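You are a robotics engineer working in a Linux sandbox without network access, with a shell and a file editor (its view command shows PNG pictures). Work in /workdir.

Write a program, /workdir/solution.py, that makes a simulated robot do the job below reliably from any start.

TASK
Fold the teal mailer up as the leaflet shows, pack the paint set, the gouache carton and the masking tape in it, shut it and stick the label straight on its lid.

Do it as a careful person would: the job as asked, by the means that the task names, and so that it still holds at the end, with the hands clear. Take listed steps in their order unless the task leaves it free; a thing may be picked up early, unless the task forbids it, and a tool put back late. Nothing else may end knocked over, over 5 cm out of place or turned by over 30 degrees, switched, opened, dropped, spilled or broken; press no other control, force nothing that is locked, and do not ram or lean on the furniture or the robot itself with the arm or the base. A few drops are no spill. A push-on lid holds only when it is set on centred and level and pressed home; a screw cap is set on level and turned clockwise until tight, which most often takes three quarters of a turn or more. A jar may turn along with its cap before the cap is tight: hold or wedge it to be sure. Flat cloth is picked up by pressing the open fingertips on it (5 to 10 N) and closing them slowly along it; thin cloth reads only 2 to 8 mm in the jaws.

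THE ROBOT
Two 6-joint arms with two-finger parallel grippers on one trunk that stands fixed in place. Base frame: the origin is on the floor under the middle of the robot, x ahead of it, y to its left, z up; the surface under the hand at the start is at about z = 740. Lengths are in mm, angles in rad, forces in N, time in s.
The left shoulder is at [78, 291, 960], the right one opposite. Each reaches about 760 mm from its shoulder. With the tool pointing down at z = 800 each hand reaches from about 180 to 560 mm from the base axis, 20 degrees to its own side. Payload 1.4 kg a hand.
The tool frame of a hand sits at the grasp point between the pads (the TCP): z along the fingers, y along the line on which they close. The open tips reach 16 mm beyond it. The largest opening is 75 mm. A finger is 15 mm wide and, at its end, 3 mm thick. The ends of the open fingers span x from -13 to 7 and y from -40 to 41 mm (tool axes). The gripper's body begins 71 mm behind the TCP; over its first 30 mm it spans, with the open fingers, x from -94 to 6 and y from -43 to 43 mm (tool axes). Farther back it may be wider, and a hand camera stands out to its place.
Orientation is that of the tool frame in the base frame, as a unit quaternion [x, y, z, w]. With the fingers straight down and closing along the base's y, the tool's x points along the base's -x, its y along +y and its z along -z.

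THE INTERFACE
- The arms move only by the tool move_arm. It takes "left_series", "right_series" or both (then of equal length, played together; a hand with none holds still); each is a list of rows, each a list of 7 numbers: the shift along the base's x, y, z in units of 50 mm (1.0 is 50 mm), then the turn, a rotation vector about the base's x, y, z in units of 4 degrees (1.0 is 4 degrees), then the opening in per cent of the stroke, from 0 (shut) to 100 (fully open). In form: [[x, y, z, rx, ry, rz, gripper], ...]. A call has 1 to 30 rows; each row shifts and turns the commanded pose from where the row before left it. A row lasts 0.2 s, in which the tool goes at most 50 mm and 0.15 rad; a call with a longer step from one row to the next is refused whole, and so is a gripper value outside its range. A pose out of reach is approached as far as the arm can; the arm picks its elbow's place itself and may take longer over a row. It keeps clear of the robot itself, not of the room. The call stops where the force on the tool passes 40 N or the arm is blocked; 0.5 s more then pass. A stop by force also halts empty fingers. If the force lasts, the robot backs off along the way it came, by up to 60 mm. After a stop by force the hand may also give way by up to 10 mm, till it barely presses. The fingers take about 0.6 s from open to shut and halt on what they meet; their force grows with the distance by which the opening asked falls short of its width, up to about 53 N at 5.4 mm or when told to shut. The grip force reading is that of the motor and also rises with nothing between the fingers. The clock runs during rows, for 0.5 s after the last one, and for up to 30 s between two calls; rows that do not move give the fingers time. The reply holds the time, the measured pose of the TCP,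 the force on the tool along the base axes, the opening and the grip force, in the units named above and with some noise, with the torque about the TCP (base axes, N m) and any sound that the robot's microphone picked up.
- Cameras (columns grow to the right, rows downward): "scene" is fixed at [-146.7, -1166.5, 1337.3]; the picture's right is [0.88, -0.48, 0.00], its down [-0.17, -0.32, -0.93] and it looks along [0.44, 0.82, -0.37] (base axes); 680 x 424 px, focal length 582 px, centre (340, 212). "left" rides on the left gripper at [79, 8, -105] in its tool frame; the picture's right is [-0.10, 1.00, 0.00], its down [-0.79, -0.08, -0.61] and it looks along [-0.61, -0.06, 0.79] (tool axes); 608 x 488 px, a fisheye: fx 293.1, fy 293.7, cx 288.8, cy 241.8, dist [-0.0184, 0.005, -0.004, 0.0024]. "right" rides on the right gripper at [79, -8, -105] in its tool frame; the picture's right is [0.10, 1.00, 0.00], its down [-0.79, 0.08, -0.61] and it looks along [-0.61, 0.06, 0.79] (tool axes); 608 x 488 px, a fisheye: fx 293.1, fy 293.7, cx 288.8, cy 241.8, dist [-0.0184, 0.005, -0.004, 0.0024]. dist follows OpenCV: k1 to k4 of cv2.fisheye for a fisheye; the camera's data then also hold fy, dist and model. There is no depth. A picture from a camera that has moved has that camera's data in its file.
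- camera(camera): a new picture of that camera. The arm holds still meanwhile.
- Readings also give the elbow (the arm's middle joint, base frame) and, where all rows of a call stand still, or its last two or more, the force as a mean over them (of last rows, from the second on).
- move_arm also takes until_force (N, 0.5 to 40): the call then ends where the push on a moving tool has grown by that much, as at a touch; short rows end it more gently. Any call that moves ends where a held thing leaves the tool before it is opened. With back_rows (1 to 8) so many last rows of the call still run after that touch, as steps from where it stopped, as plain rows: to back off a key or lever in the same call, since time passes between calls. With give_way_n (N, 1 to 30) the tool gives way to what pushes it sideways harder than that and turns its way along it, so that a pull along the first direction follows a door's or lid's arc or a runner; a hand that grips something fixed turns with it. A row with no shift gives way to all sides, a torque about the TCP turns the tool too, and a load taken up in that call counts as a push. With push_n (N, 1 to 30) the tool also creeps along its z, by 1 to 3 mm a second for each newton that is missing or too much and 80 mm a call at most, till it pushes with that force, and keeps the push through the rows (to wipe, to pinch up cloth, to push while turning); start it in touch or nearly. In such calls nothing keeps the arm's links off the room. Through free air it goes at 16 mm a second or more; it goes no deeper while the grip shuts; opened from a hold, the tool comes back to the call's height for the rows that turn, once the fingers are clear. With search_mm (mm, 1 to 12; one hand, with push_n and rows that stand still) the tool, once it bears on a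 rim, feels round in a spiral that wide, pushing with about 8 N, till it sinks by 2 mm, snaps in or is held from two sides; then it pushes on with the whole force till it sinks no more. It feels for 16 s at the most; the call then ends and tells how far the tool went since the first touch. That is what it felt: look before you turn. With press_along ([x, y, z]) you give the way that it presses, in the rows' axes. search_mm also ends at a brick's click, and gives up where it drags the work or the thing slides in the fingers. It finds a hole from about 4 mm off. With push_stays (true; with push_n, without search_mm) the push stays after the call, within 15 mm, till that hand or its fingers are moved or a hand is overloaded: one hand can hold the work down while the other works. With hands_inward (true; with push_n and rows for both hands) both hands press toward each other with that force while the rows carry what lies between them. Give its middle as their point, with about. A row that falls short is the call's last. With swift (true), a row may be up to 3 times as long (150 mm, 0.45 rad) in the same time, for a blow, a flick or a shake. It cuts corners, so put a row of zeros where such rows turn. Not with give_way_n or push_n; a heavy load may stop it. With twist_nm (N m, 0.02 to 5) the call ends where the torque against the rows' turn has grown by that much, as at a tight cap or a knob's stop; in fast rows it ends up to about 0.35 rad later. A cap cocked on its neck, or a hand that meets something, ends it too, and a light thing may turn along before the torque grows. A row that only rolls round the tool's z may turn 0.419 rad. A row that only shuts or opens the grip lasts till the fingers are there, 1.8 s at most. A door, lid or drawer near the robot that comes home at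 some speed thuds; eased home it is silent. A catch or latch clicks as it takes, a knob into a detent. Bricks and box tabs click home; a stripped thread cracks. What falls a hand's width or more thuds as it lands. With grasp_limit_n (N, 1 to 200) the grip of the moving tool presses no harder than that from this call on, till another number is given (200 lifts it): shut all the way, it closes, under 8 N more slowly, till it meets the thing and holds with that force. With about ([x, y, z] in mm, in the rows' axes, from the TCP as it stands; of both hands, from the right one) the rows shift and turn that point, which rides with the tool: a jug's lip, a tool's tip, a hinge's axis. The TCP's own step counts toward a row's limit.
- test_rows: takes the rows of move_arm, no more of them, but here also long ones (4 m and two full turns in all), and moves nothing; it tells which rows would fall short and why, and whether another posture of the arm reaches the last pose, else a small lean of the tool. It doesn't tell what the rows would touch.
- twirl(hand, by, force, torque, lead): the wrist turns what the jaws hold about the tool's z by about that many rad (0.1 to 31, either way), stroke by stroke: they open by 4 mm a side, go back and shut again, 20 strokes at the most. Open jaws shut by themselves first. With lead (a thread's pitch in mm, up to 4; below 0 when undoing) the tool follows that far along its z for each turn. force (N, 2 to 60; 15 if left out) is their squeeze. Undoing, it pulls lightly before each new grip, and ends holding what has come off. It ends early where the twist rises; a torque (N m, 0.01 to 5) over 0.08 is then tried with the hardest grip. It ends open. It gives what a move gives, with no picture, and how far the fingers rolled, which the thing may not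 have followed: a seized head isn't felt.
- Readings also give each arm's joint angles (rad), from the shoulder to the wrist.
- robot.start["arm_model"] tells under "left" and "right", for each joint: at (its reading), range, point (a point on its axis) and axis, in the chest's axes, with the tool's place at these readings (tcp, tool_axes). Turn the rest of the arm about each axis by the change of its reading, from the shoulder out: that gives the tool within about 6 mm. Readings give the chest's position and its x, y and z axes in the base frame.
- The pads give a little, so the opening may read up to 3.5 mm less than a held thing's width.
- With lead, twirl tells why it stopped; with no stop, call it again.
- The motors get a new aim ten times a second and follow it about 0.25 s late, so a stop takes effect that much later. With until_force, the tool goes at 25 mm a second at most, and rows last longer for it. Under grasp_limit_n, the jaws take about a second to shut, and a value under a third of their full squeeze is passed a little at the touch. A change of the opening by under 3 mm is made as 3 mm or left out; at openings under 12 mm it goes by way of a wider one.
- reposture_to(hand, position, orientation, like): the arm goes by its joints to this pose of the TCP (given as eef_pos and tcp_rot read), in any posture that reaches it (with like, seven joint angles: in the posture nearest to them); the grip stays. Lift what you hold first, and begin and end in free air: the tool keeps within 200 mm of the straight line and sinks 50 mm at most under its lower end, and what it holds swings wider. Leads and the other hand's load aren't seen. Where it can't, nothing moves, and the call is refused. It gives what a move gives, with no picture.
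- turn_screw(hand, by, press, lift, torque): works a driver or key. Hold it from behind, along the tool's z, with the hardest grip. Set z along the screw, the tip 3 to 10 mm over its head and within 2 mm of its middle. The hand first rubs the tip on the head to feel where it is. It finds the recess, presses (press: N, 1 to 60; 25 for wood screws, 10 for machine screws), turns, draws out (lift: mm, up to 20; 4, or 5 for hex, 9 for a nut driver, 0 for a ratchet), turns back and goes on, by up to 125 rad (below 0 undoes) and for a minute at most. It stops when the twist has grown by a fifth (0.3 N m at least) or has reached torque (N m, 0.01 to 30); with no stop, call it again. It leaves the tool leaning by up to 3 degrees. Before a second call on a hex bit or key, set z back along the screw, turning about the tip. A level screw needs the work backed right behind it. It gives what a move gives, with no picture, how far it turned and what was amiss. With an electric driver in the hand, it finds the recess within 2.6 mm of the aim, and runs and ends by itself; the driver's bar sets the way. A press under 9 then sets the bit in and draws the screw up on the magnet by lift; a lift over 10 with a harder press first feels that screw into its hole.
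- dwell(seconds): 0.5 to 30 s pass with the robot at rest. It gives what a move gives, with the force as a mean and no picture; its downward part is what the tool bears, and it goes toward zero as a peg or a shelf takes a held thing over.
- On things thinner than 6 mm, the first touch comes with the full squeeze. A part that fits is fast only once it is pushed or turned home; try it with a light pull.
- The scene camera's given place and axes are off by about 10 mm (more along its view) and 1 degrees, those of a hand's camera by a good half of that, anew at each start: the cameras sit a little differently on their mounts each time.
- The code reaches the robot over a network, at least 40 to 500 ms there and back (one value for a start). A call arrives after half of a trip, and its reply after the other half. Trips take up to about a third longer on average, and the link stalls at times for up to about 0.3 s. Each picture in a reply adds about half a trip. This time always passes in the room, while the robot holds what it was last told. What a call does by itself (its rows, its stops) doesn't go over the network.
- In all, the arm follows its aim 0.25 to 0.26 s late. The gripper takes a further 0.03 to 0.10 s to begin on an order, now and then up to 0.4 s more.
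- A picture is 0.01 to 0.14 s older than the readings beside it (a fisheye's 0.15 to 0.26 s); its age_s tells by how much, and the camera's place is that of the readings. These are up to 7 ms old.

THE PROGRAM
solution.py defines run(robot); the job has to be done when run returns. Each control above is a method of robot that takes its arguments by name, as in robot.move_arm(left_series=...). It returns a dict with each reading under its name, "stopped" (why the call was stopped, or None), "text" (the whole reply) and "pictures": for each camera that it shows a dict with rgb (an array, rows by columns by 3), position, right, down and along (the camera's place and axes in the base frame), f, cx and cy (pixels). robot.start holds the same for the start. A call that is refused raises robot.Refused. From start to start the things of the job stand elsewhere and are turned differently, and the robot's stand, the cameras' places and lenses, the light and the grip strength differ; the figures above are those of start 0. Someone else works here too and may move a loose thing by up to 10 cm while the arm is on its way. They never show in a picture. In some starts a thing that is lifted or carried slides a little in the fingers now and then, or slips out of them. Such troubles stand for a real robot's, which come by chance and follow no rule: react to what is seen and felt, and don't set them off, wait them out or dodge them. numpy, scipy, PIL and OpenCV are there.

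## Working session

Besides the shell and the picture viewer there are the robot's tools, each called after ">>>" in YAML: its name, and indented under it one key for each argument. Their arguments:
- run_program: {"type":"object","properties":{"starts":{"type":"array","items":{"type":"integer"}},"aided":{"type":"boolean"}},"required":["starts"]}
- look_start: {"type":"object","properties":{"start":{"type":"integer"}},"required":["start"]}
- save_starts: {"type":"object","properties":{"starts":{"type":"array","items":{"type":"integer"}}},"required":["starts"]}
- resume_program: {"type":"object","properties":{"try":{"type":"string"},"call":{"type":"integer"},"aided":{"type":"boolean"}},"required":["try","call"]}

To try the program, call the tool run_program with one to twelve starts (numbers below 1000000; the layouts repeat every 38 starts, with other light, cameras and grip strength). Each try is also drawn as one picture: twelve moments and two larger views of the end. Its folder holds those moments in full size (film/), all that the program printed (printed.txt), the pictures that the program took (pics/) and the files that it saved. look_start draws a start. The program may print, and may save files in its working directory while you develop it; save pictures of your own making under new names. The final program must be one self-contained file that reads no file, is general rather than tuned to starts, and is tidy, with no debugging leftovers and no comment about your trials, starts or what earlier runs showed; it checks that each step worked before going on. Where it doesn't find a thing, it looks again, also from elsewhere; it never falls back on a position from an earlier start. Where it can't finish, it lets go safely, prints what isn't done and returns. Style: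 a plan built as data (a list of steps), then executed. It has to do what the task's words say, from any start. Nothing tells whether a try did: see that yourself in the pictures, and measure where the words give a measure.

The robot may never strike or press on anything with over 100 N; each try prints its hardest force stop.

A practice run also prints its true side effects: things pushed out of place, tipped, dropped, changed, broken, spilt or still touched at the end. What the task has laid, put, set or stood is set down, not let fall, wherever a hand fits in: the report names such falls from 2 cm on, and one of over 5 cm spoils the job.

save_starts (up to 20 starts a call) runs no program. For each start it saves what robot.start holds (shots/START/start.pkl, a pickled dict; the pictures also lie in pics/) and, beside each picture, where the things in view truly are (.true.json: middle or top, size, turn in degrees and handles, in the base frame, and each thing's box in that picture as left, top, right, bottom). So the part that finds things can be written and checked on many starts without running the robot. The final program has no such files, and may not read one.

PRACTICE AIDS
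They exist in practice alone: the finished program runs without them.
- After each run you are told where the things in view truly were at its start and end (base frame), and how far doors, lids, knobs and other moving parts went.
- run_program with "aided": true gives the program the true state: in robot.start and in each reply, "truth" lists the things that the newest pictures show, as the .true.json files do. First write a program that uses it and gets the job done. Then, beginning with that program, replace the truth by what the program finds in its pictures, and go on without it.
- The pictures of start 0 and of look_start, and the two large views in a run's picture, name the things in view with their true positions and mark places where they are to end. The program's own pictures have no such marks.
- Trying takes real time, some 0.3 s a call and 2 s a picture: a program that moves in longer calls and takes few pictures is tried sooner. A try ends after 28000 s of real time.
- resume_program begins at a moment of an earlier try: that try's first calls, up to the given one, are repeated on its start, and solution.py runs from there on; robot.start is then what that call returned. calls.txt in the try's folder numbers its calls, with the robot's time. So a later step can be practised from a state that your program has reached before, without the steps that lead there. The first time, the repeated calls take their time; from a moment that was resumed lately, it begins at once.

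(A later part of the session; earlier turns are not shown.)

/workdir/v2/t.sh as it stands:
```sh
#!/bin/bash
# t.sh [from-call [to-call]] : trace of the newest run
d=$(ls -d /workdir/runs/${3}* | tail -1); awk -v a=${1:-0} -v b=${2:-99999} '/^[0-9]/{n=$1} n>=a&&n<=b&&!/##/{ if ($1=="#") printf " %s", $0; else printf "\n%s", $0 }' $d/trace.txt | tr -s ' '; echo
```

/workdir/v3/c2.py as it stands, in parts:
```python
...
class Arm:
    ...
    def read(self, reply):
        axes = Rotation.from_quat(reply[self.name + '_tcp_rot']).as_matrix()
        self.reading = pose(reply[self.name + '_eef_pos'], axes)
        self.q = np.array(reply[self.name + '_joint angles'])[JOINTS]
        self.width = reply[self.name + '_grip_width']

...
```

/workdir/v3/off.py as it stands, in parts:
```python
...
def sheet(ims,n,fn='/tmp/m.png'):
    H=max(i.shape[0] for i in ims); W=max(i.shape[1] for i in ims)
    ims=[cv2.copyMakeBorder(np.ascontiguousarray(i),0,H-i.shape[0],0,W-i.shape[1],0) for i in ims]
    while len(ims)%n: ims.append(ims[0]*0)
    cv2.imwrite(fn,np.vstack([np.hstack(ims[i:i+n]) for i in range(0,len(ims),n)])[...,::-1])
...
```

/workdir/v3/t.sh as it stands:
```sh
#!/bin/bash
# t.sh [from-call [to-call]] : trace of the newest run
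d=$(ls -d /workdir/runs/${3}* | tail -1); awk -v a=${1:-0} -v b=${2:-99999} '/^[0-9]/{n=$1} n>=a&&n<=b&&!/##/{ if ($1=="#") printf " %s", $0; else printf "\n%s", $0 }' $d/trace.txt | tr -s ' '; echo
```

```bash
cd /workdir/runs; for r in 080 081 083 085 089 090 091 092 097 098; do echo "--- $r"; sed -n '/^def experiment/,$p' ${r}_*/solution.py 2>/dev/null; done; ls 091_*; cd ../v2;  ./t.sh 40 125 080
```

```text
--- 080
def experiment(robot):
    j=begin(robot,'058','w'); front(j); back(j); h,L=j.hands(1)
    slide(j,L,on_table(410,30,-90)); ck('slid')
    ear(j,h,1,'front'); ck('e1'); j.mailer.angles['back']=68; ear(j,h,1,'back',150); j.mailer.angles['back']=58; ck('e2'); drag(j,h,1); ck('drag')
    L.move((PIN,PR),step=8); L.move((PIN,PR),grip=36,rest=3); L.withdraw(70); L,h=j.hands(-1); j.mailer.angles['front']=82
    ear(j,L,-1,'front'); ck('e3'); ear(j,L,-1,'back'); ck('e4'); stand(j,L); ck('stood')
    under(j,-1); roll(j,-1)
--- 081
def experiment(robot):
    j=begin(robot,'080','held'); back2(j); h,L=j.hands(1)
    slide(j,L,on_table(410,30,-90)); ck('slid')
    ear(j,h,1,'front'); ck('e1'); j.mailer.angles['back']=68; ear(j,h,1,'back',150); j.mailer.angles['back']=58; ck('e2'); drag(j,h,1); ck('drag')
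    L.move((PIN,PR),step=8); L.move((PIN,PR),grip=36,rest=3); L.withdraw(70); L,h=j.hands(-1); j.mailer.angles['front']=82
    ear(j,L,-1,'front'); ck('e3'); ear(j,L,-1,'back'); ck('e4'); stand(j,L); ck('stood')
    under(j,-1); roll(j,-1)
--- 083
def experiment(robot):
    j=begin(robot,'080','held'); back2(j); h,L=j.hands(1)
    slide(j,L,on_table(410,30,-90)); ck('slid')
    ear(j,h,1,'front'); ck('e1'); j.mailer.angles['back']=68; ear(j,h,1,'back',150); j.mailer.angles['back']=58; ck('e2'); drag(j,h,1); ck('drag')
    L.move((PIN,PR),step=8); L.move((PIN,PR),grip=36,rest=3); L.withdraw(70); L,h=j.hands(-1); j.mailer.angles['front']=82
    ear(j,L,-1,'front'); ck('e3'); ear(j,L,-1,'back'); ck('e4'); stand(j,L); ck('stood')
    under(j,-1); roll(j,-1)
--- 085
def experiment(robot):
    j=begin(robot,'083','e1'); h,L=j.hands(1); A=j.mailer.angles; A.update(back=64,lid=-16)
    j.gauge=j.mailer.frame@inv(true_frame())
    ear(j,h,1,'back'); A['back']=55; h.go(np.array([170,0,110.]),lean(25,10),back=0); ck('e2'); unpinch(j,-1); pinch(j,1); ck('p2'); L,h=j.hands(-1)
    ear(j,L,-1,'front'); ck('e3'); ear(j,L,-1,'back'); ck('e4'); L.go(np.array([200,0,110.]),lean(25,10),back=0)
    unpinch(j,1); ck('free'); h,L=j.hands(1); drag(j,h,1); ck('drag')
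    under(j,-1); roll(j,-1)
--- 089
def experiment(robot):
    j=begin(robot,'088','pressed'); cheat(); h,L=j.hands(1)
    clamp(j,-1); L,h=j.hands(-1); let_go(h,30); h.go(np.array([-200,-20,130.]),lean(-25,10),back=0); shove(j,L,on_table(410,90,-90)); ck('moved')
    under(j,1); roll(j,1)
--- 090
def experiment(robot):
    j=begin(robot,'089','up'); near,far=j.hands(1)
    for s in ((70,80,45,36,(-2,0,-1)),(58,68,53,32,(-2.5,0,-2)),(52,58,48,24,(-3,0,-3)),(53,45,43,14,(-3,0,-4)),(57,33,38,6,(-3,0,-4))):
        try: near.move(fork(*s),step=5,rest=1)
        except Trouble as e: say(SPY.last['text'][:400])
        say(SPY.last['left_force'],SPY.last['left_eef_pos'],SPY.last['right_force'])
    for _ in range(2):
        r=robot.move_arm(left_series=[[0,0,.2,0,0,0,0]]*2); say(r['left_force'],r['left_eef_pos'])
--- 091
def experiment(robot):
    j=begin(robot,'089','up'); roll(j,1); h,L=j.hands(1); h.go(np.array([200,-20,130.]),lean(25,10),back=0); let_go(j.hands(-1)[0],40,70); cheat(); j.mailer.angles.update({(k,s):90 for s in SIDES for k in ('outer','top','inner')}); ck('tray')
    topgrip(j,-1); ck('t1'); wing(j,1); ck('w1')
--- 092
def experiment(robot):
    j=begin(robot,'091','tray'); h,L=j.hands(1)
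    for a in j.rig.arms: a.adrift=True
    h.go(np.array([200,-20,140.]),lean(25,10),back=0); h.move((np.array([200,-20,150.]),lean(25,10)),rest=1)
    topgrip(j,-1); ck('t1'); wing(j,1); ck('w1')
--- 097
def experiment(robot):
    j=begin(robot,'096','packed'); j.mailer.angles.update(lid=-31,flap=75); b=j.hands(1)[1]; b.go(np.array([-230,-20,110.]),b.goal()[1],back=0); j.park(j.rig.left); cheat()
    lower(j); ck('low'); cheat(); tuck(j); j.rig.look(j.rig.left); j.rig.look(j.rig.right); ck('shut')
--- 098
def experiment(robot):
    j=begin(robot,'095','cl'); h=j.hands(-1)[1]; A=j.mailer.angles
    def at(a,f):
        p,n,up=spot('flap',{'back':A['back'],'lid':a-A['back'],'flap':f},18,-30); return p+1.5*n,turn(X,a+f-90)@aim(0,25,180)
    h.move(h.goal(),step=8)
    for s in ((70,45),(50,85),(35,115),(25,135),(20,150)): h.move(at(*s),step=12)
    for k in range(5): h.move(h.goal(),rest=24)
    h.move(at(35,115),at(50,90),step=12,rest=1); let_go(h,40,70)
    for k in range(4): h.move(h.goal(),rest=24)
    ck('flap')
calls.txt
ck_latched.pkl
ck_shut.pkl
ck_t1.pkl
ck_tray.pkl
ck_w1.pkl
film
film.png
pics.pkl
printed.txt
solution.py
trace.txt

88 L -28,41,35 e-2,-0,1 w0 | 
89 L -25,16,15 e1,-2,1 w0 | 
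90 L -26,14,9 e-0,-4,6 f-0,-5,-25 w0 | @=(381,-31,741,3,0)
91 R -27,-127,40 e-1,-2,1 w45 | 
92 R -25,-122,10 e1,-1,-0 w45 | 
93 R -26,-109,3 e0,2,3 f0,14,-3 w47 | 
94 R -27,-111,4 e-1,-0,-1 f0,14,1 w47 | fr=5 # 5.6 [2.3 0. ] [ 0.9 -0.4]
95 R -27,-111,7 e-1,-1,-3 f0,14,-0 w47 | fr=9 # 11.2 [2.7 0. ] [ 3.5 -0.4]
96 R -27,-110,13 e-1,-1,-3 f0,15,-0 w47 | fr=14 # 16.799999999999997 [4. 0.] [ 3.1 -0.4]
97 R -27,-109,18 e-1,-1,-3 f0,15,-1 w47 | fr=20 # 22.4 [5.1 0. ] [ 2.9 -0.2]
98 R -27,-104,28 e-1,1,2 f0,15,-1 w47 | fr=31 # 28.0 [6.1 0. ] [-2.5 0.1]
99 R -25,-131,27 e1,-0,-1 w45 | fr=10
100 R -28,-122,12 e-2,-0,-0 w20 | 
101 R -24,-103,4 e2,4,2 f0,5,-2 w21 | fr=13
102 R -23,-105,15 e3,-1,2 f0,1,3 w21 | fr=20 # 15 [3. 0.] [-1.4 -1.6]
103 R -24,-102,21 e2,-4,-3 f0,2,1 w21 | fr=26 # 30 [ 2.2 -0.8] [ 4.5 -1.9]
104 R -24,-99,27 e2,-10,-5 f0,3,1 w21 | fr=33 # 45 [ 2.9 -0.9] [10.7 -4.1]
105 R -25,-79,38 e1,-3,-1 f0,5,0 w21 | fr=59 # 65 [ 4.4 -1.7] [ 3.2 -0.8]
106 R -25,-70,38 e1,-8,-5 f0,5,-2 w21 | fr=70 # 85 [ 4.8 -1.9] [8.3 4. ]
107 R -25,-48,40 e1,-1,-3 f0,5,-3 w21 | fr=103 # 105 [ 6. -1.5] [-0.1 3. ]
108 R -25,-40,35 e1,-4,-3 f0,4,-3 w21 | fr=118 # 122 [ 5.4 -0.6] [2.2 4.5]
109 R -24,-31,30 e2,-4,-2 f0,4,-4 w21 | FEl=-1 FEr=-1 fr=135 # 136 [ 6. -0.1] [1.2 4.1]
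110 R -24,-30,29 e2,-8,2 f0,4,-5 w20 | FEl=-6 FEr=-6 fr=138 # 146 [6.7 0.5] [6.4 5.2]
111 R -25,-27,26 e1,-10,5 f0,6,-8 w20 | FEl=-19 FEr=-19 fr=144 # 155 [9.7 1.9] [8.5 7.2]
112 R -23,-26,26 e3,-12,9 f0,8,-11 w20 | FEl=-32 FEr=-32 fr=148 # 163 [12.7 4.7] [12.7 9.2]
113 R -24,-24,21 e2,-10,5 f0,11,-13 w20 | FEl=-61 FEr=-61 fr=156 # 163 [15.7 6.3] [8.1 7.9]
114 R -23,-23,19 e3,-9,3 f0,13,-16 w20 | FEl=-77 FEr=-77 fr=161 # 163 [18.7 7.5] [5.4 7.7]
115 R -23,-23,19 e3,-9,3 f0,15,-18 w20 | FEl=-78 FEr=-78 # 163 [21.7 8.7] [5. 7.7]
116 R -23,-22,19 e3,-8,3 f0,16,-20 w20 | FEl=-79 FEr=-79 # 163 [24. 9.6] [5.5 7. ]
117 R -25,-101,79 e1,-1,-1 w20 | FEl=-42 FEr=-42 fr=87
118 L -26,62,41 e0,-2,-1 w0 | 
119 L -85,367,208 e1,-1,3 w0 | 
120 R 0,-25,43 e0,2,-0 w0 | 
121 R -1,-22,14 e-1,-1,0 w0 | 
122 R 1,-20,9 e1,1,6 f0,2,-20 w0 | 
123 L 2,281,41 e2,-2,2 w45 | 
124 L 2,277,11 e2,-1,1 w45 | 
125 L 2,269,3 e2,1,3 f-0,-5,-3 w46 | 
```

```bash
cd /workdir/v2; ./t.sh 123 161 083 | cut -c1-130; ./t.sh 162 220 085 | cut -c1-150
```

```text
123 L 3,283,41 e3,-1,2 w45 | 
124 L 1,277,11 e1,-1,1 w45 | 
125 L 3,269,3 e3,2,3 f-0,-5,-3 w46 | 
126 L -0,266,26 e-0,-0,3 f-0,-5,0 w46 | ba=4 li=4 # 7.6 [0.8 0. ] [-2.7 -0.3]
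127 L -1,263,44 e-1,1,-1 f-0,-5,-1 w46 | ba=6 li=7 fl=2 # 15.2 [ 0. -0.] [ 1.5 -0.8]
128 L -1,257,67 e-1,2,-0 f-0,-5,-1 w46 | ba=10 li=10 fl=3 # 22.799999999999997 [0.5 0. ] [ 1.2 -1.7]
129 L -2,248,87 e-2,3,-1 f-0,-5,-2 w46 | ba=13 li=14 fl=5 # 30.4 [ 0.7 -0. ] [ 2.1 -2.4]
130 L -2,237,106 e-2,5,-1 f-0,-5,-2 w46 | li=22 # 38.0 [ 1. -0.] [ 3.6 -3.4]
131 L -1,234,109 e-1,2,2 f-0,-5,-2 w46 | ba=12 li=24 # 38.0 [ 1.4 -0. ] [-0.7 -3.1] # FEl=-42 FEr=-42 fr=87 ba=12 li=24 fl=5 @=(38
132 L 2,283,91 e3,-1,2 w45 | ba=0 li=5 fl=1
133 L 1,297,35 e1,0,1 w40 | 
134 L 1,281,11 e1,1,1 w40 | 
135 L 1,254,4 e1,4,-1 w40 | li=8 fl=0
136 L 1,65,189 e1,1,2 f-0,-1,0 w40 | ba=73 li=21 fl=3
137 L 3,242,169 e3,-1,1 w40 | ba=30 li=8 fl=1
138 L 1,289,73 e1,-1,3 w0 | 
139 L 2,92,30 e2,2,-3 w0 !li,Wr | ba=41
140 L 1,81,39 e1,-0,-2 f-0,-3,2 w0 | ba=60 # 60 [3. 0.] [0.9 2.3]
141 L 1,74,44 e1,4,-3 f-0,-3,1 w0 | ba=70 # 75 [2.8 0.8] [4.2 2. ]
142 L 2,56,51 e2,-2,2 f-0,-4,0 w0 | ba=93 # 90 [4.2 0.5] [-1.7 -2.5]
143 L 3,46,51 e3,0,4 f-0,-4,-1 w0 | ba=105 li=4 # 105 [3.9 0.2] [ 1.1 -3.6]
144 L 3,47,39 e3,9,-5 f-0,-4,-3 w0 | ba=108 li=0 # 115 [ 5.1 -0.7] [6.2 8.8]
145 L 2,45,33 e2,14,-8 f-0,-6,-4 w0 | ba=116 li=-10 # 125 [ 7.4 -0.2] [ 6.8 14.8]
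146 L 2,40,31 e2,15,-6 f-0,-8,-6 w0 | ba=124 li=-20 # 133 [10.4 1.1] [ 6.5 14.5]
147 L 2,35,27 e2,14,-6 f-0,-11,-8 w0 | BEl=-2 ba=135 li=-34 BEr=-2 GAP34/7 # 140 [13.4 2.7] [ 4.1 14.5]
148 L 2,35,28 e2,13,-5 f-0,-13,-8 w0 | BEl=-3 ba=136 li=-35 BEr=-3 GAP34/9 # 140 [14. 4.6] [ 4.4 13.6]
149 L 1,259,71 e1,-1,1 w0 | BEl=-1 ba=69 BEr=-1 fl=-1
150 L 1,259,71 e1,-1,1 w0 | 
151 R -0,-42,109 e-0,0,-2 w0 | li=-15
152 R -127,-290,206 e-1,0,1 w0 | 
153 L -53,-59,248 e1,-2,1 w36 | 
154 L -54,-58,75 e-0,-2,2 w36 | 
155 L -36,-57,35 e-1,-1,3 w36 | 
156 L -34,-57,34 e1,-1,2 w2 !fr | fr=90 ba=68 @=(381,-34,741,3,0)
157 L -30,-59,35 e5,-2,3 f0,0,-1 w2 !fr | fr=91 ba=64 li=-16 @=(407,25,742,-90,0)
158 L -28,-57,37 e7,-0,5 f0,0,-15 w2 !fr | fr=90
159 R 96,-109,31 e-0,-2,2 w0 | 
160 R 59,-43,30 e4,1,1 f-0,-3,-0 w0 !FEr | FEr=172 # FEl=-42 BEl=-1 FEr=172 fr=90 ba=64 li=-16 BEr=-1 fl=-1 @=(407,25,742,-90,0)
161 R 80,-26,73 e0,-0,-1 w0 | FEr=92

162 R 160,94,17 e2,1,2 w0 | 
163 R 56,66,36 e1,8,5 f-0,3,-1 w0 | ba=48 BEr=162 # FEl=-42 BEl=-1 FEr=92 fr=90 ba=48 li=-16 BEr=162 fl=-1 @=(407,25,742,-90,0)
164 R 80,42,86 e0,1,1 w0 | ba=52 BEr=85
165 R 171,-0,110 e1,-0,-0 w0 | BEr=84
166 L -31,-55,36 e4,1,4 w2 !fr | @=(409,25,742,-90,1)
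167 L -30,-53,37 e5,4,5 w36 | fr=89 @=(411,25,741,-89,0)
168 L -145,-57,104 e0,-1,2 w36 | 
169 R 55,-56,73 e1,0,0 w36 | 
170 R 34,-56,32 e-1,0,0 w36 | 
171 R 34,-56,32 e-1,1,0 w2 !fr | fr=90 @=(410,25,742,-90,0)
172 R 32,-55,35 e-3,1,3 f0,0,-15 w2 !fr | 
173 L -93,-105,32 e2,2,3 w0 | 
174 L -57,-42,32 e-1,2,3 f0,-3,-0 w0 !FEl | FEl=172 # FEl=172 BEl=-1 FEr=92 fr=90 ba=52 li=-16 BEr=84 fl=-1 @=(410,25,742,-90,0)
175 L -79,-24,74 e0,2,0 w0 | FEl=91
176 L -156,99,12 e2,5,4 w0 | 
177 L -56,72,36 e-0,10,5 f0,2,-2 w0 | BEl=162 ba=47 @=(410,25,741,-90,0) # FEl=91 BEl=162 FEr=92 fr=90 ba=47 li=-16 BEr=84 fl=-1 @=(410,25,741,-90,0)
178 L -78,48,88 e2,1,1 w0 | BEl=84 ba=51 @=(410,25,742,-90,0)
179 L -199,2,111 e1,2,1 w0 | 
180 R 34,-57,32 e-1,-0,0 w2 !fr | 
181 R 35,-56,32 e-0,0,0 w36 | @=(410,25,741,-90,0)
182 R 148,-57,103 e3,-1,1 w36 | 
183 R 98,24,80 e1,-3,0 w46 | 
184 R 97,39,31 e0,-1,-0 w46 | 
185 R 90,39,30 e-0,-1,-2 w15 | BEr=88
186 R 89,25,13 e-1,-0,-2 f0,0,-7 w3 !BEr | FEr=91 ba=88 BEr=89 @=(411,29,741,-91,0)
187 R 89,25,13 e-1,-0,-2 f0,0,-7 w3 !BEr | 
188 R 88,25,14 e-2,-0,-1 f0,0,-14 w3 !BEr | @=(411,29,742,-91,0)
189 R 92,26,12 e0,1,-4 f0,0,-6 w3 !BEr | FEr=90 fr=92 Or=4 @=(410,28,748,-92,4)
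190 L -234,-11,31 e0,3,2 w0 | @=(410,28,747,-92,4)
191 L -220,-2,18 e2,3,2 w0 | 
192 L -205,-2,7 e-9,3,-3 w0 | Or=3 @=(411,28,747,-92,3)
193 L -202,-0,11 e-6,5,0 f0,0,1 w0 R 92,24,12 e2,-1,-3 f0,0,-14 w3 !BEr,FEr | Il=3 Tl=4 Ol=6 Or=0 BEr=88 @=(410,26,741,-92,0)
194 L -189,-0,41 e-6,5,1 f1,0,1 w0 | Il=13 Tl=14 Ol=12
195 L -159,-1,69 e1,4,2 f1,0,1 w0 | Il=8 Ol=36 @=(410,26,742,-92,0)
196 L -134,-4,87 e2,1,2 f1,0,0 w0 | Il=7 Tl=13 Ol=57 BEl=86 FEr=91
197 L -104,-5,96 e5,0,2 f2,0,-0 w0 | Il=6 Tl=12 Ol=77 FEr=90
198 L -79,-2,96 e2,3,2 f2,0,-1 w0 | Il=8 Tl=15 Ol=90 BEl=90 @=(410,26,741,-92,0)
199 L -77,-1,76 e11,4,9 f2,0,-1 w45 | Il=13 Tl=38
200 L -70,-1,62 e10,4,8 f2,0,-2 w53 | Tl=62
201 L -68,-1,54 e6,4,6 f3,0,-3 w49 | Il=25 Tl=69
202 L -71,-2,42 e3,3,2 f3,0,-4 w43 !Ol,Tl | Il=47 Tl=75 Ol=88 BEl=89 fr=91 @=(410,26,742,-92,0)
203 L -70,-3,34 e6,2,1 f3,0,-4 w37 !Ol,Tl | Il=49 Tl=86 Ol=90 BEl=90 FEr=91 @=(410,26,741,-92,0)
204 L -75,-3,29 e5,2,2 f3,0,-4 w29 !Tl,Ol,FEl | Il=51 Tl=98
205 L -78,-3,30 e7,2,4 f2,0,-3 w21 !Tl,Il,Ol | Il=61 FEl=90 @=(409,26,742,-92,0)
206 L -81,-3,31 e9,2,5 f1,0,-1 w18 !Tl,Ol,Il | Il=75 Tl=88 Ol=89 BEl=89 Or=1 @=(409,26,742,-92,1)
207 L -82,-2,31 e8,3,5 w18 !Tl,Ol,Il | Il=78 Tl=86 BEr=89 @=(409,26,743,-92,1)
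```

```bash
cd /workdir/v2; ./t.sh 200 250 089 | cut -c1-150; ./t.sh 240 262 091 | cut -c1-150; ./t.sh 260 330 093 | cut -c1-120 | sed 's/#.*//'
```

```text
223 L -90,-24,73 e-0,2,0 w40 | BEl=90
224 L -89,-3,30 e1,2,2 w40 | 
225 L -86,-1,31 e4,4,3 w9 !Tl,Ol,Il | Il=95
226 L -84,-1,32 e6,4,4 f0,0,-12 w9 !Tl,Il,Ol | 
227 R 94,24,10 e5,-2,-5 w3 !BEr,FEr | Tl=86 FEr=90 @=(409,25,742,-92,0)
228 R 94,24,10 e5,-2,-5 w30 | BEr=85
229 R 90,-12,73 e-1,0,-1 w30 | 
230 R 201,-22,130 e1,-2,-0 w30 | li=-15 @=(409,26,742,-92,0)
231 L -84,-2,31 e6,3,3 f0,0,-1 w9 !Tl,Il,Ol | @=(407,83,743,-90,1)
232 L -82,-0,32 e8,5,4 f0,0,-12 w9 !Ol,Tl,Il | @=(406,83,743,-90,1)
233 L -85,-1,32 e7,4,3 f0,0,-6 w9 !Tl,Ol,Il | @=(407,84,751,-90,6)
234 R 234,-16,26 e0,-3,-3 w0 | 
235 R 222,-6,14 e-0,-1,-2 w0 | 
236 R 206,-4,5 e10,1,-5 w0 | Or=-1 @=(407,85,750,-90,6)
237 L -84,1,33 e6,6,5 f0,0,-14 w9 !Tl,Il,Ol R 201,-4,7 e5,1,-4 f-0,-0,1 w0 | Or=7 Tr=6 Ir=5 @=(408,87,743,-90,1)
238 R 185,-2,41 e2,3,1 f-1,-0,1 w0 | Or=18 Tr=12 Ir=11
239 R 159,-3,70 e-1,2,2 f-1,-0,1 w0 | Or=40 Tr=9 Ir=7 @=(408,87,744,-90,1)
240 R 136,-4,84 e-1,1,-1 f-1,-0,0 w0 | Or=60 BEr=86 Tr=6 Ir=5 @=(408,87,744,-90,2)
241 R 105,-7,95 e-4,-2,1 f-2,-0,-0 w0 | Or=82 BEr=89 @=(408,87,744,-90,1)
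242 R 84,-4,90 e3,1,-4 f-2,-0,-1 w0 | Or=90 BEr=90 Tr=18 Ir=12 @=(408,87,743,-90,1)
243 R 85,-5,70 e-3,0,3 f-2,-0,-1 w45 | Tr=46
244 R 75,-4,58 e-5,1,4 f-2,-0,-2 w53 | Tr=69 Ir=11 @=(408,88,742,-90,0)
245 R 75,-5,47 e1,0,-1 f-3,-0,-3 w48 | Tl=85 Tr=89
246 R 76,-5,40 e2,0,0 f-3,-0,-4 w42 | Tl=86 Tr=100 Ir=18 @=(408,88,741,-90,0)
247 R 79,-2,34 e0,0,0 w37 | Tr=99 Ir=34 @=(411,87,743,-90,1) STOP a move was cut short: stopped in row 5 (right hand): the held thing left the tool; t

243 R 85,-4,70 e-3,1,3 f-2,-0,-1 w45 | Tr=46
244 R 76,-5,57 e-5,0,3 f-2,-0,-2 w53 | Tr=69 @=(408,87,742,-90,0)
245 R 75,-5,49 e1,0,0 f-3,-0,-3 w48 | Tl=85 Tr=88 Ir=11 @=(408,88,742,-90,0)
246 R 75,-5,41 e2,0,1 f-3,-0,-4 w42 | Tr=100 Ir=18 @=(408,88,741,-90,0)
247 R 79,-3,34 e0,0,0 w37 | Tl=86 Tr=99 Ir=34 @=(411,87,743,-90,1) HALT5
248 L -85,2,32 e5,7,4 f0,0,-14 w9 !Tl,Il,Ol R 76,-3,32 e1,2,1 f-3,-0,-4 w37 !Or | Ir=35 @=(410,88,741,-90,0)
249 R 79,-4,23 e0,1,2 f-3,-0,-4 w32 !Or,Tr | Ir=50
250 R 80,-4,15 e-3,1,2 f-2,-0,-3 w30 !Or,Tr,FEr | Ir=58
251 R 91,-3,16 e1,2,3 f0,0,-2 w9 !Or,Ir,Tr | Tr=72 Ir=108 @=(410,89,741,-90,0)
252 R 85,-4,16 e-3,1,3 w36 | Tr=79 Ir=100 @=(410,89,742,-90,0)
253 R 86,-41,73 e-2,-3,-2 w36 | Tr=80 Ir=99
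254 R 86,-6,71 e-4,-1,-1 w0 | heard: click, click
255 R 85,-9,65 e-5,-4,3 f0,0,-8 w0 | Tr=83 Ir=96 @=(410,89,741,-90,0)
256 R 88,-19,74 e-2,-4,-4 w0 | @=(410,89,742,-90,0)
257 R 199,-23,128 e-1,-3,-2 w0 | ba=89
258 L -88,-0,30 e2,5,2 w9 !Tl,Ol,Il | 
259 L -88,-1,29 e2,4,1 w40 | Il=94 Tl=85 @=(410,89,741,-90,0)
260 L -90,-42,88 e-0,-8,-4 w40 | 
261 L -54,84,218 e-3,-9,-7 w60 | 
262 L -31,86,176 e-1,-7,-3 w60 | 

281 L -32,60,182 e-2,-2,-1 w2 !fl | fl=2 @=(427,88,742,-90,0)
282 L -32,59,182 e-2,-2,-1 w40 | li=-4 fl=1 @=(427,88,741,-90,0)
283 L -55,61,238 e0,-0,1 w40 | 
284 R 423,-156,207 e-1,-0,2 w0 | 
285 L -118,-39,172 e2,1,2 w40 | 
286 L -89,-28,74 e1,-2,0 w40 | 
287 L -89,-5,28 e1,0,0 w40 | 
288 L -89,-3,29 e1,2,1 w9 !Ol,Tl,Il | Il=95 Tl=86 @=(427,92,742,-90,0)
289 L -87,-2,30 e3,3,2 f0,0,-12 w9 !Tl,Ol,Il | 
290 L -93,2,31 e-3,7,3 f0,0,-1 w9 !Tl,Il,li | Il=94 @=(380,25,743,-89,1)
291 L -90,3,32 e0,8,4 f0,0,-12 w9 !Ol,Il,li | @=(380,25,742,-89,1)
292 L -91,0,30 e-1,5,2 w9 !Tl,Il,Ol | @=(378,23,742,-90,1)
293 L -89,-1,30 e1,4,2 w40 !li,Wl | @=(377,22,741,-90,0)
294 L -91,-32,82 e-1,-2,-0 w40 | 
295 L -201,-23,150 e-1,-3,-0 w40 | 
296 R 50,64,231 e-1,1,2 w60 | 
297 R 30,64,186 e-0,-0,2 w60 | 
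298 R 31,63,185 e1,-0,1 w2 !fl | li=-5 fl=4 @=(380,23,742,-90,0)
299 R 29,73,185 e-1,-2,3 w2 !fl | @=(389,25,742,-90,0)
300 R 27,69,189 e-3,-6,7 f-0,-2,-12 w2 !fl | li=-3 fl=2
301 L -156,81,123 e1,-2,1 w0 | 
302 L -116,82,122 e1,-1,0 w0 | @=(389,25,741,-90,0)
303 L -115,59,122 e3,-4,-0 f0,-2,0 w0 !Wl | Wl=14 @=(389,25,742,-90,0) 
304 L -115,50,124 e0,4,0 f1,-1,0 w0 | Wl=22 li=-2 fl=0 @=(388,25,741,-89,0) 
305 L -106,34,125 e-2,3,1 f1,-2,0 w0 | Wl=47 fl=-1 
306 L -89,24,125 e2,-1,1 f2,-1,0 w0 | Wl=78 @=(388,25,742,-89,0) 
307 L -72,23,126 e3,-1,1 f2,-0,0 w0 | Wl=106 
308 L -67,25,122 e-3,-3,-2 f1,1,-0 w0 | Wl=119 
309 L -50,37,124 e3,-2,1 f2,2,-0 w0 | Wl=162 
310 L -50,46,117 e-2,-6,-6 f0,2,-0 w0 !fl,Wl | Wl=172 fl=2 @=(389,26,742,-90,1) 
311 L -47,49,120 e0,-3,-3 f1,3,-0 w0 !fl,Wl,li | fl=3 @=(390,26,743,-90,2) 
312 L -48,51,121 e-0,-2,-2 f1,3,-0 w0 !fl,Wl,li | fl=4 @=(390,26,744,-90,3) 
313 L -47,52,123 e0,-0,-0 f1,4,-0 w0 !li,fl,Wl | li=-1 @=(390,26,745,-90,4) 
314 L -140,11,142 e1,-4,-2 w0 | Wl=98 li=-6 fl=5 @=(390,26,742,-90,0)
315 L -89,-26,76 e1,0,2 w40 | fr=90
316 L -80,-2,40 e10,3,12 w40 !fl,li,Wl | Wl=107 ba=89 li=19 fl=-1 @=(392,26,757,-91,16) GAP57/6
317 L -86,0,40 e4,5,12 w9 !li,Wl,fl | Wl=87 ba=88 li=22 fl=-2 @=(393,26,757,-91,17) GAP57/8
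318 L -83,1,41 e7,6,13 f0,0,-12 w9 !li,Wl,fl | @=(393,26,757,-91,16) GAP57/9
319 R 33,67,181 e0,4,-1 w2 | 
320 R 33,64,182 e3,-21,6 w2 | Wl=86 fl=17 @=(396,25,757,-89,16) 
321 R 23,116,167 e-7,3,14 w2 | Il=95 Wl=85 ba=86 li=-7 fl=70 @=(404,31,754,-89,13) 
322 R 23,140,146 e-7,7,22 w2 !li,fl | li=-24 fl=104 @=(403,31,754,-90,13) GAP16/5 
323 R 22,150,132 e-8,9,32 w2 !li,fl,Wr | li=-33 fl=124 
324 R 21,153,127 e-9,9,37 w2 !li,fl,Wr | li=-36 fl=132 
325 R 26,117,166 e-4,7,11 w2 | ba=88 li=-15 fl=74 @=(402,32,753,-90,12) GAP16/5
326 R 26,117,166 e-4,7,11 w2 | 
327 R 26,117,165 e-4,6,9 w40 !fl,li | ba=89 fl=67 @=(403,32,752,-90,11)
328 R 59,69,202 e-1,3,1 w40 | 
```

```bash
cd /workdir/runs; for d in 0[5-9]* 1[01]* 12[0-5]*; do n=$(ls $d/pics 2>/dev/null | grep -c png); [ $n -gt 3 ] && echo -n "$d:$n "; done; echo; ls 085_*/pics 091_*/pics 098*/pics 124*/pics | head -40
```

```text
050_start11:23 082_start11:8 105_start11:4 108_start11:8 114_start11:4 116_start11:5 121_start11:7 123_start11:7 124_start11:4 125_start11:5 
124_start11/pics:
498_left.json
498_left.png
499_right.json
499_right.png
505_left.json
505_left.png
506_right.json
506_right.pngls: cannot access '085_*/pics': No such file or directory
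ls: cannot access '091_*/pics': No such file or directory
ls: cannot access '098*/pics': No such file or directory
```

```bash
cd /workdir/v3; cat > /tmp/t4.py <<'E'
exec(open('/workdir/v3/off.py').read())
f=sorted(glob.glob('/workdir/runs/082_start11/pics/*.png')); print(f)
sheet([cv2.imread(x)[...,::-1] for x in f[:6]],3)
E
python3 /tmp/t4.py
```

```text
['/workdir/runs/082_start11/pics/168_left.png', '/workdir/runs/082_start11/pics/170_left.png', '/workdir/runs/082_start11/pics/172_left.png', '/workdir/runs/082_start11/pics/174_left.png', '/workdir/runs/082_start11/pics/176_left.png', '/workdir/runs/082_start11/pics/178_left.png', '/workdir/runs/082_start11/pics/180_left.png', '/workdir/runs/082_start11/pics/182_left.png']
```

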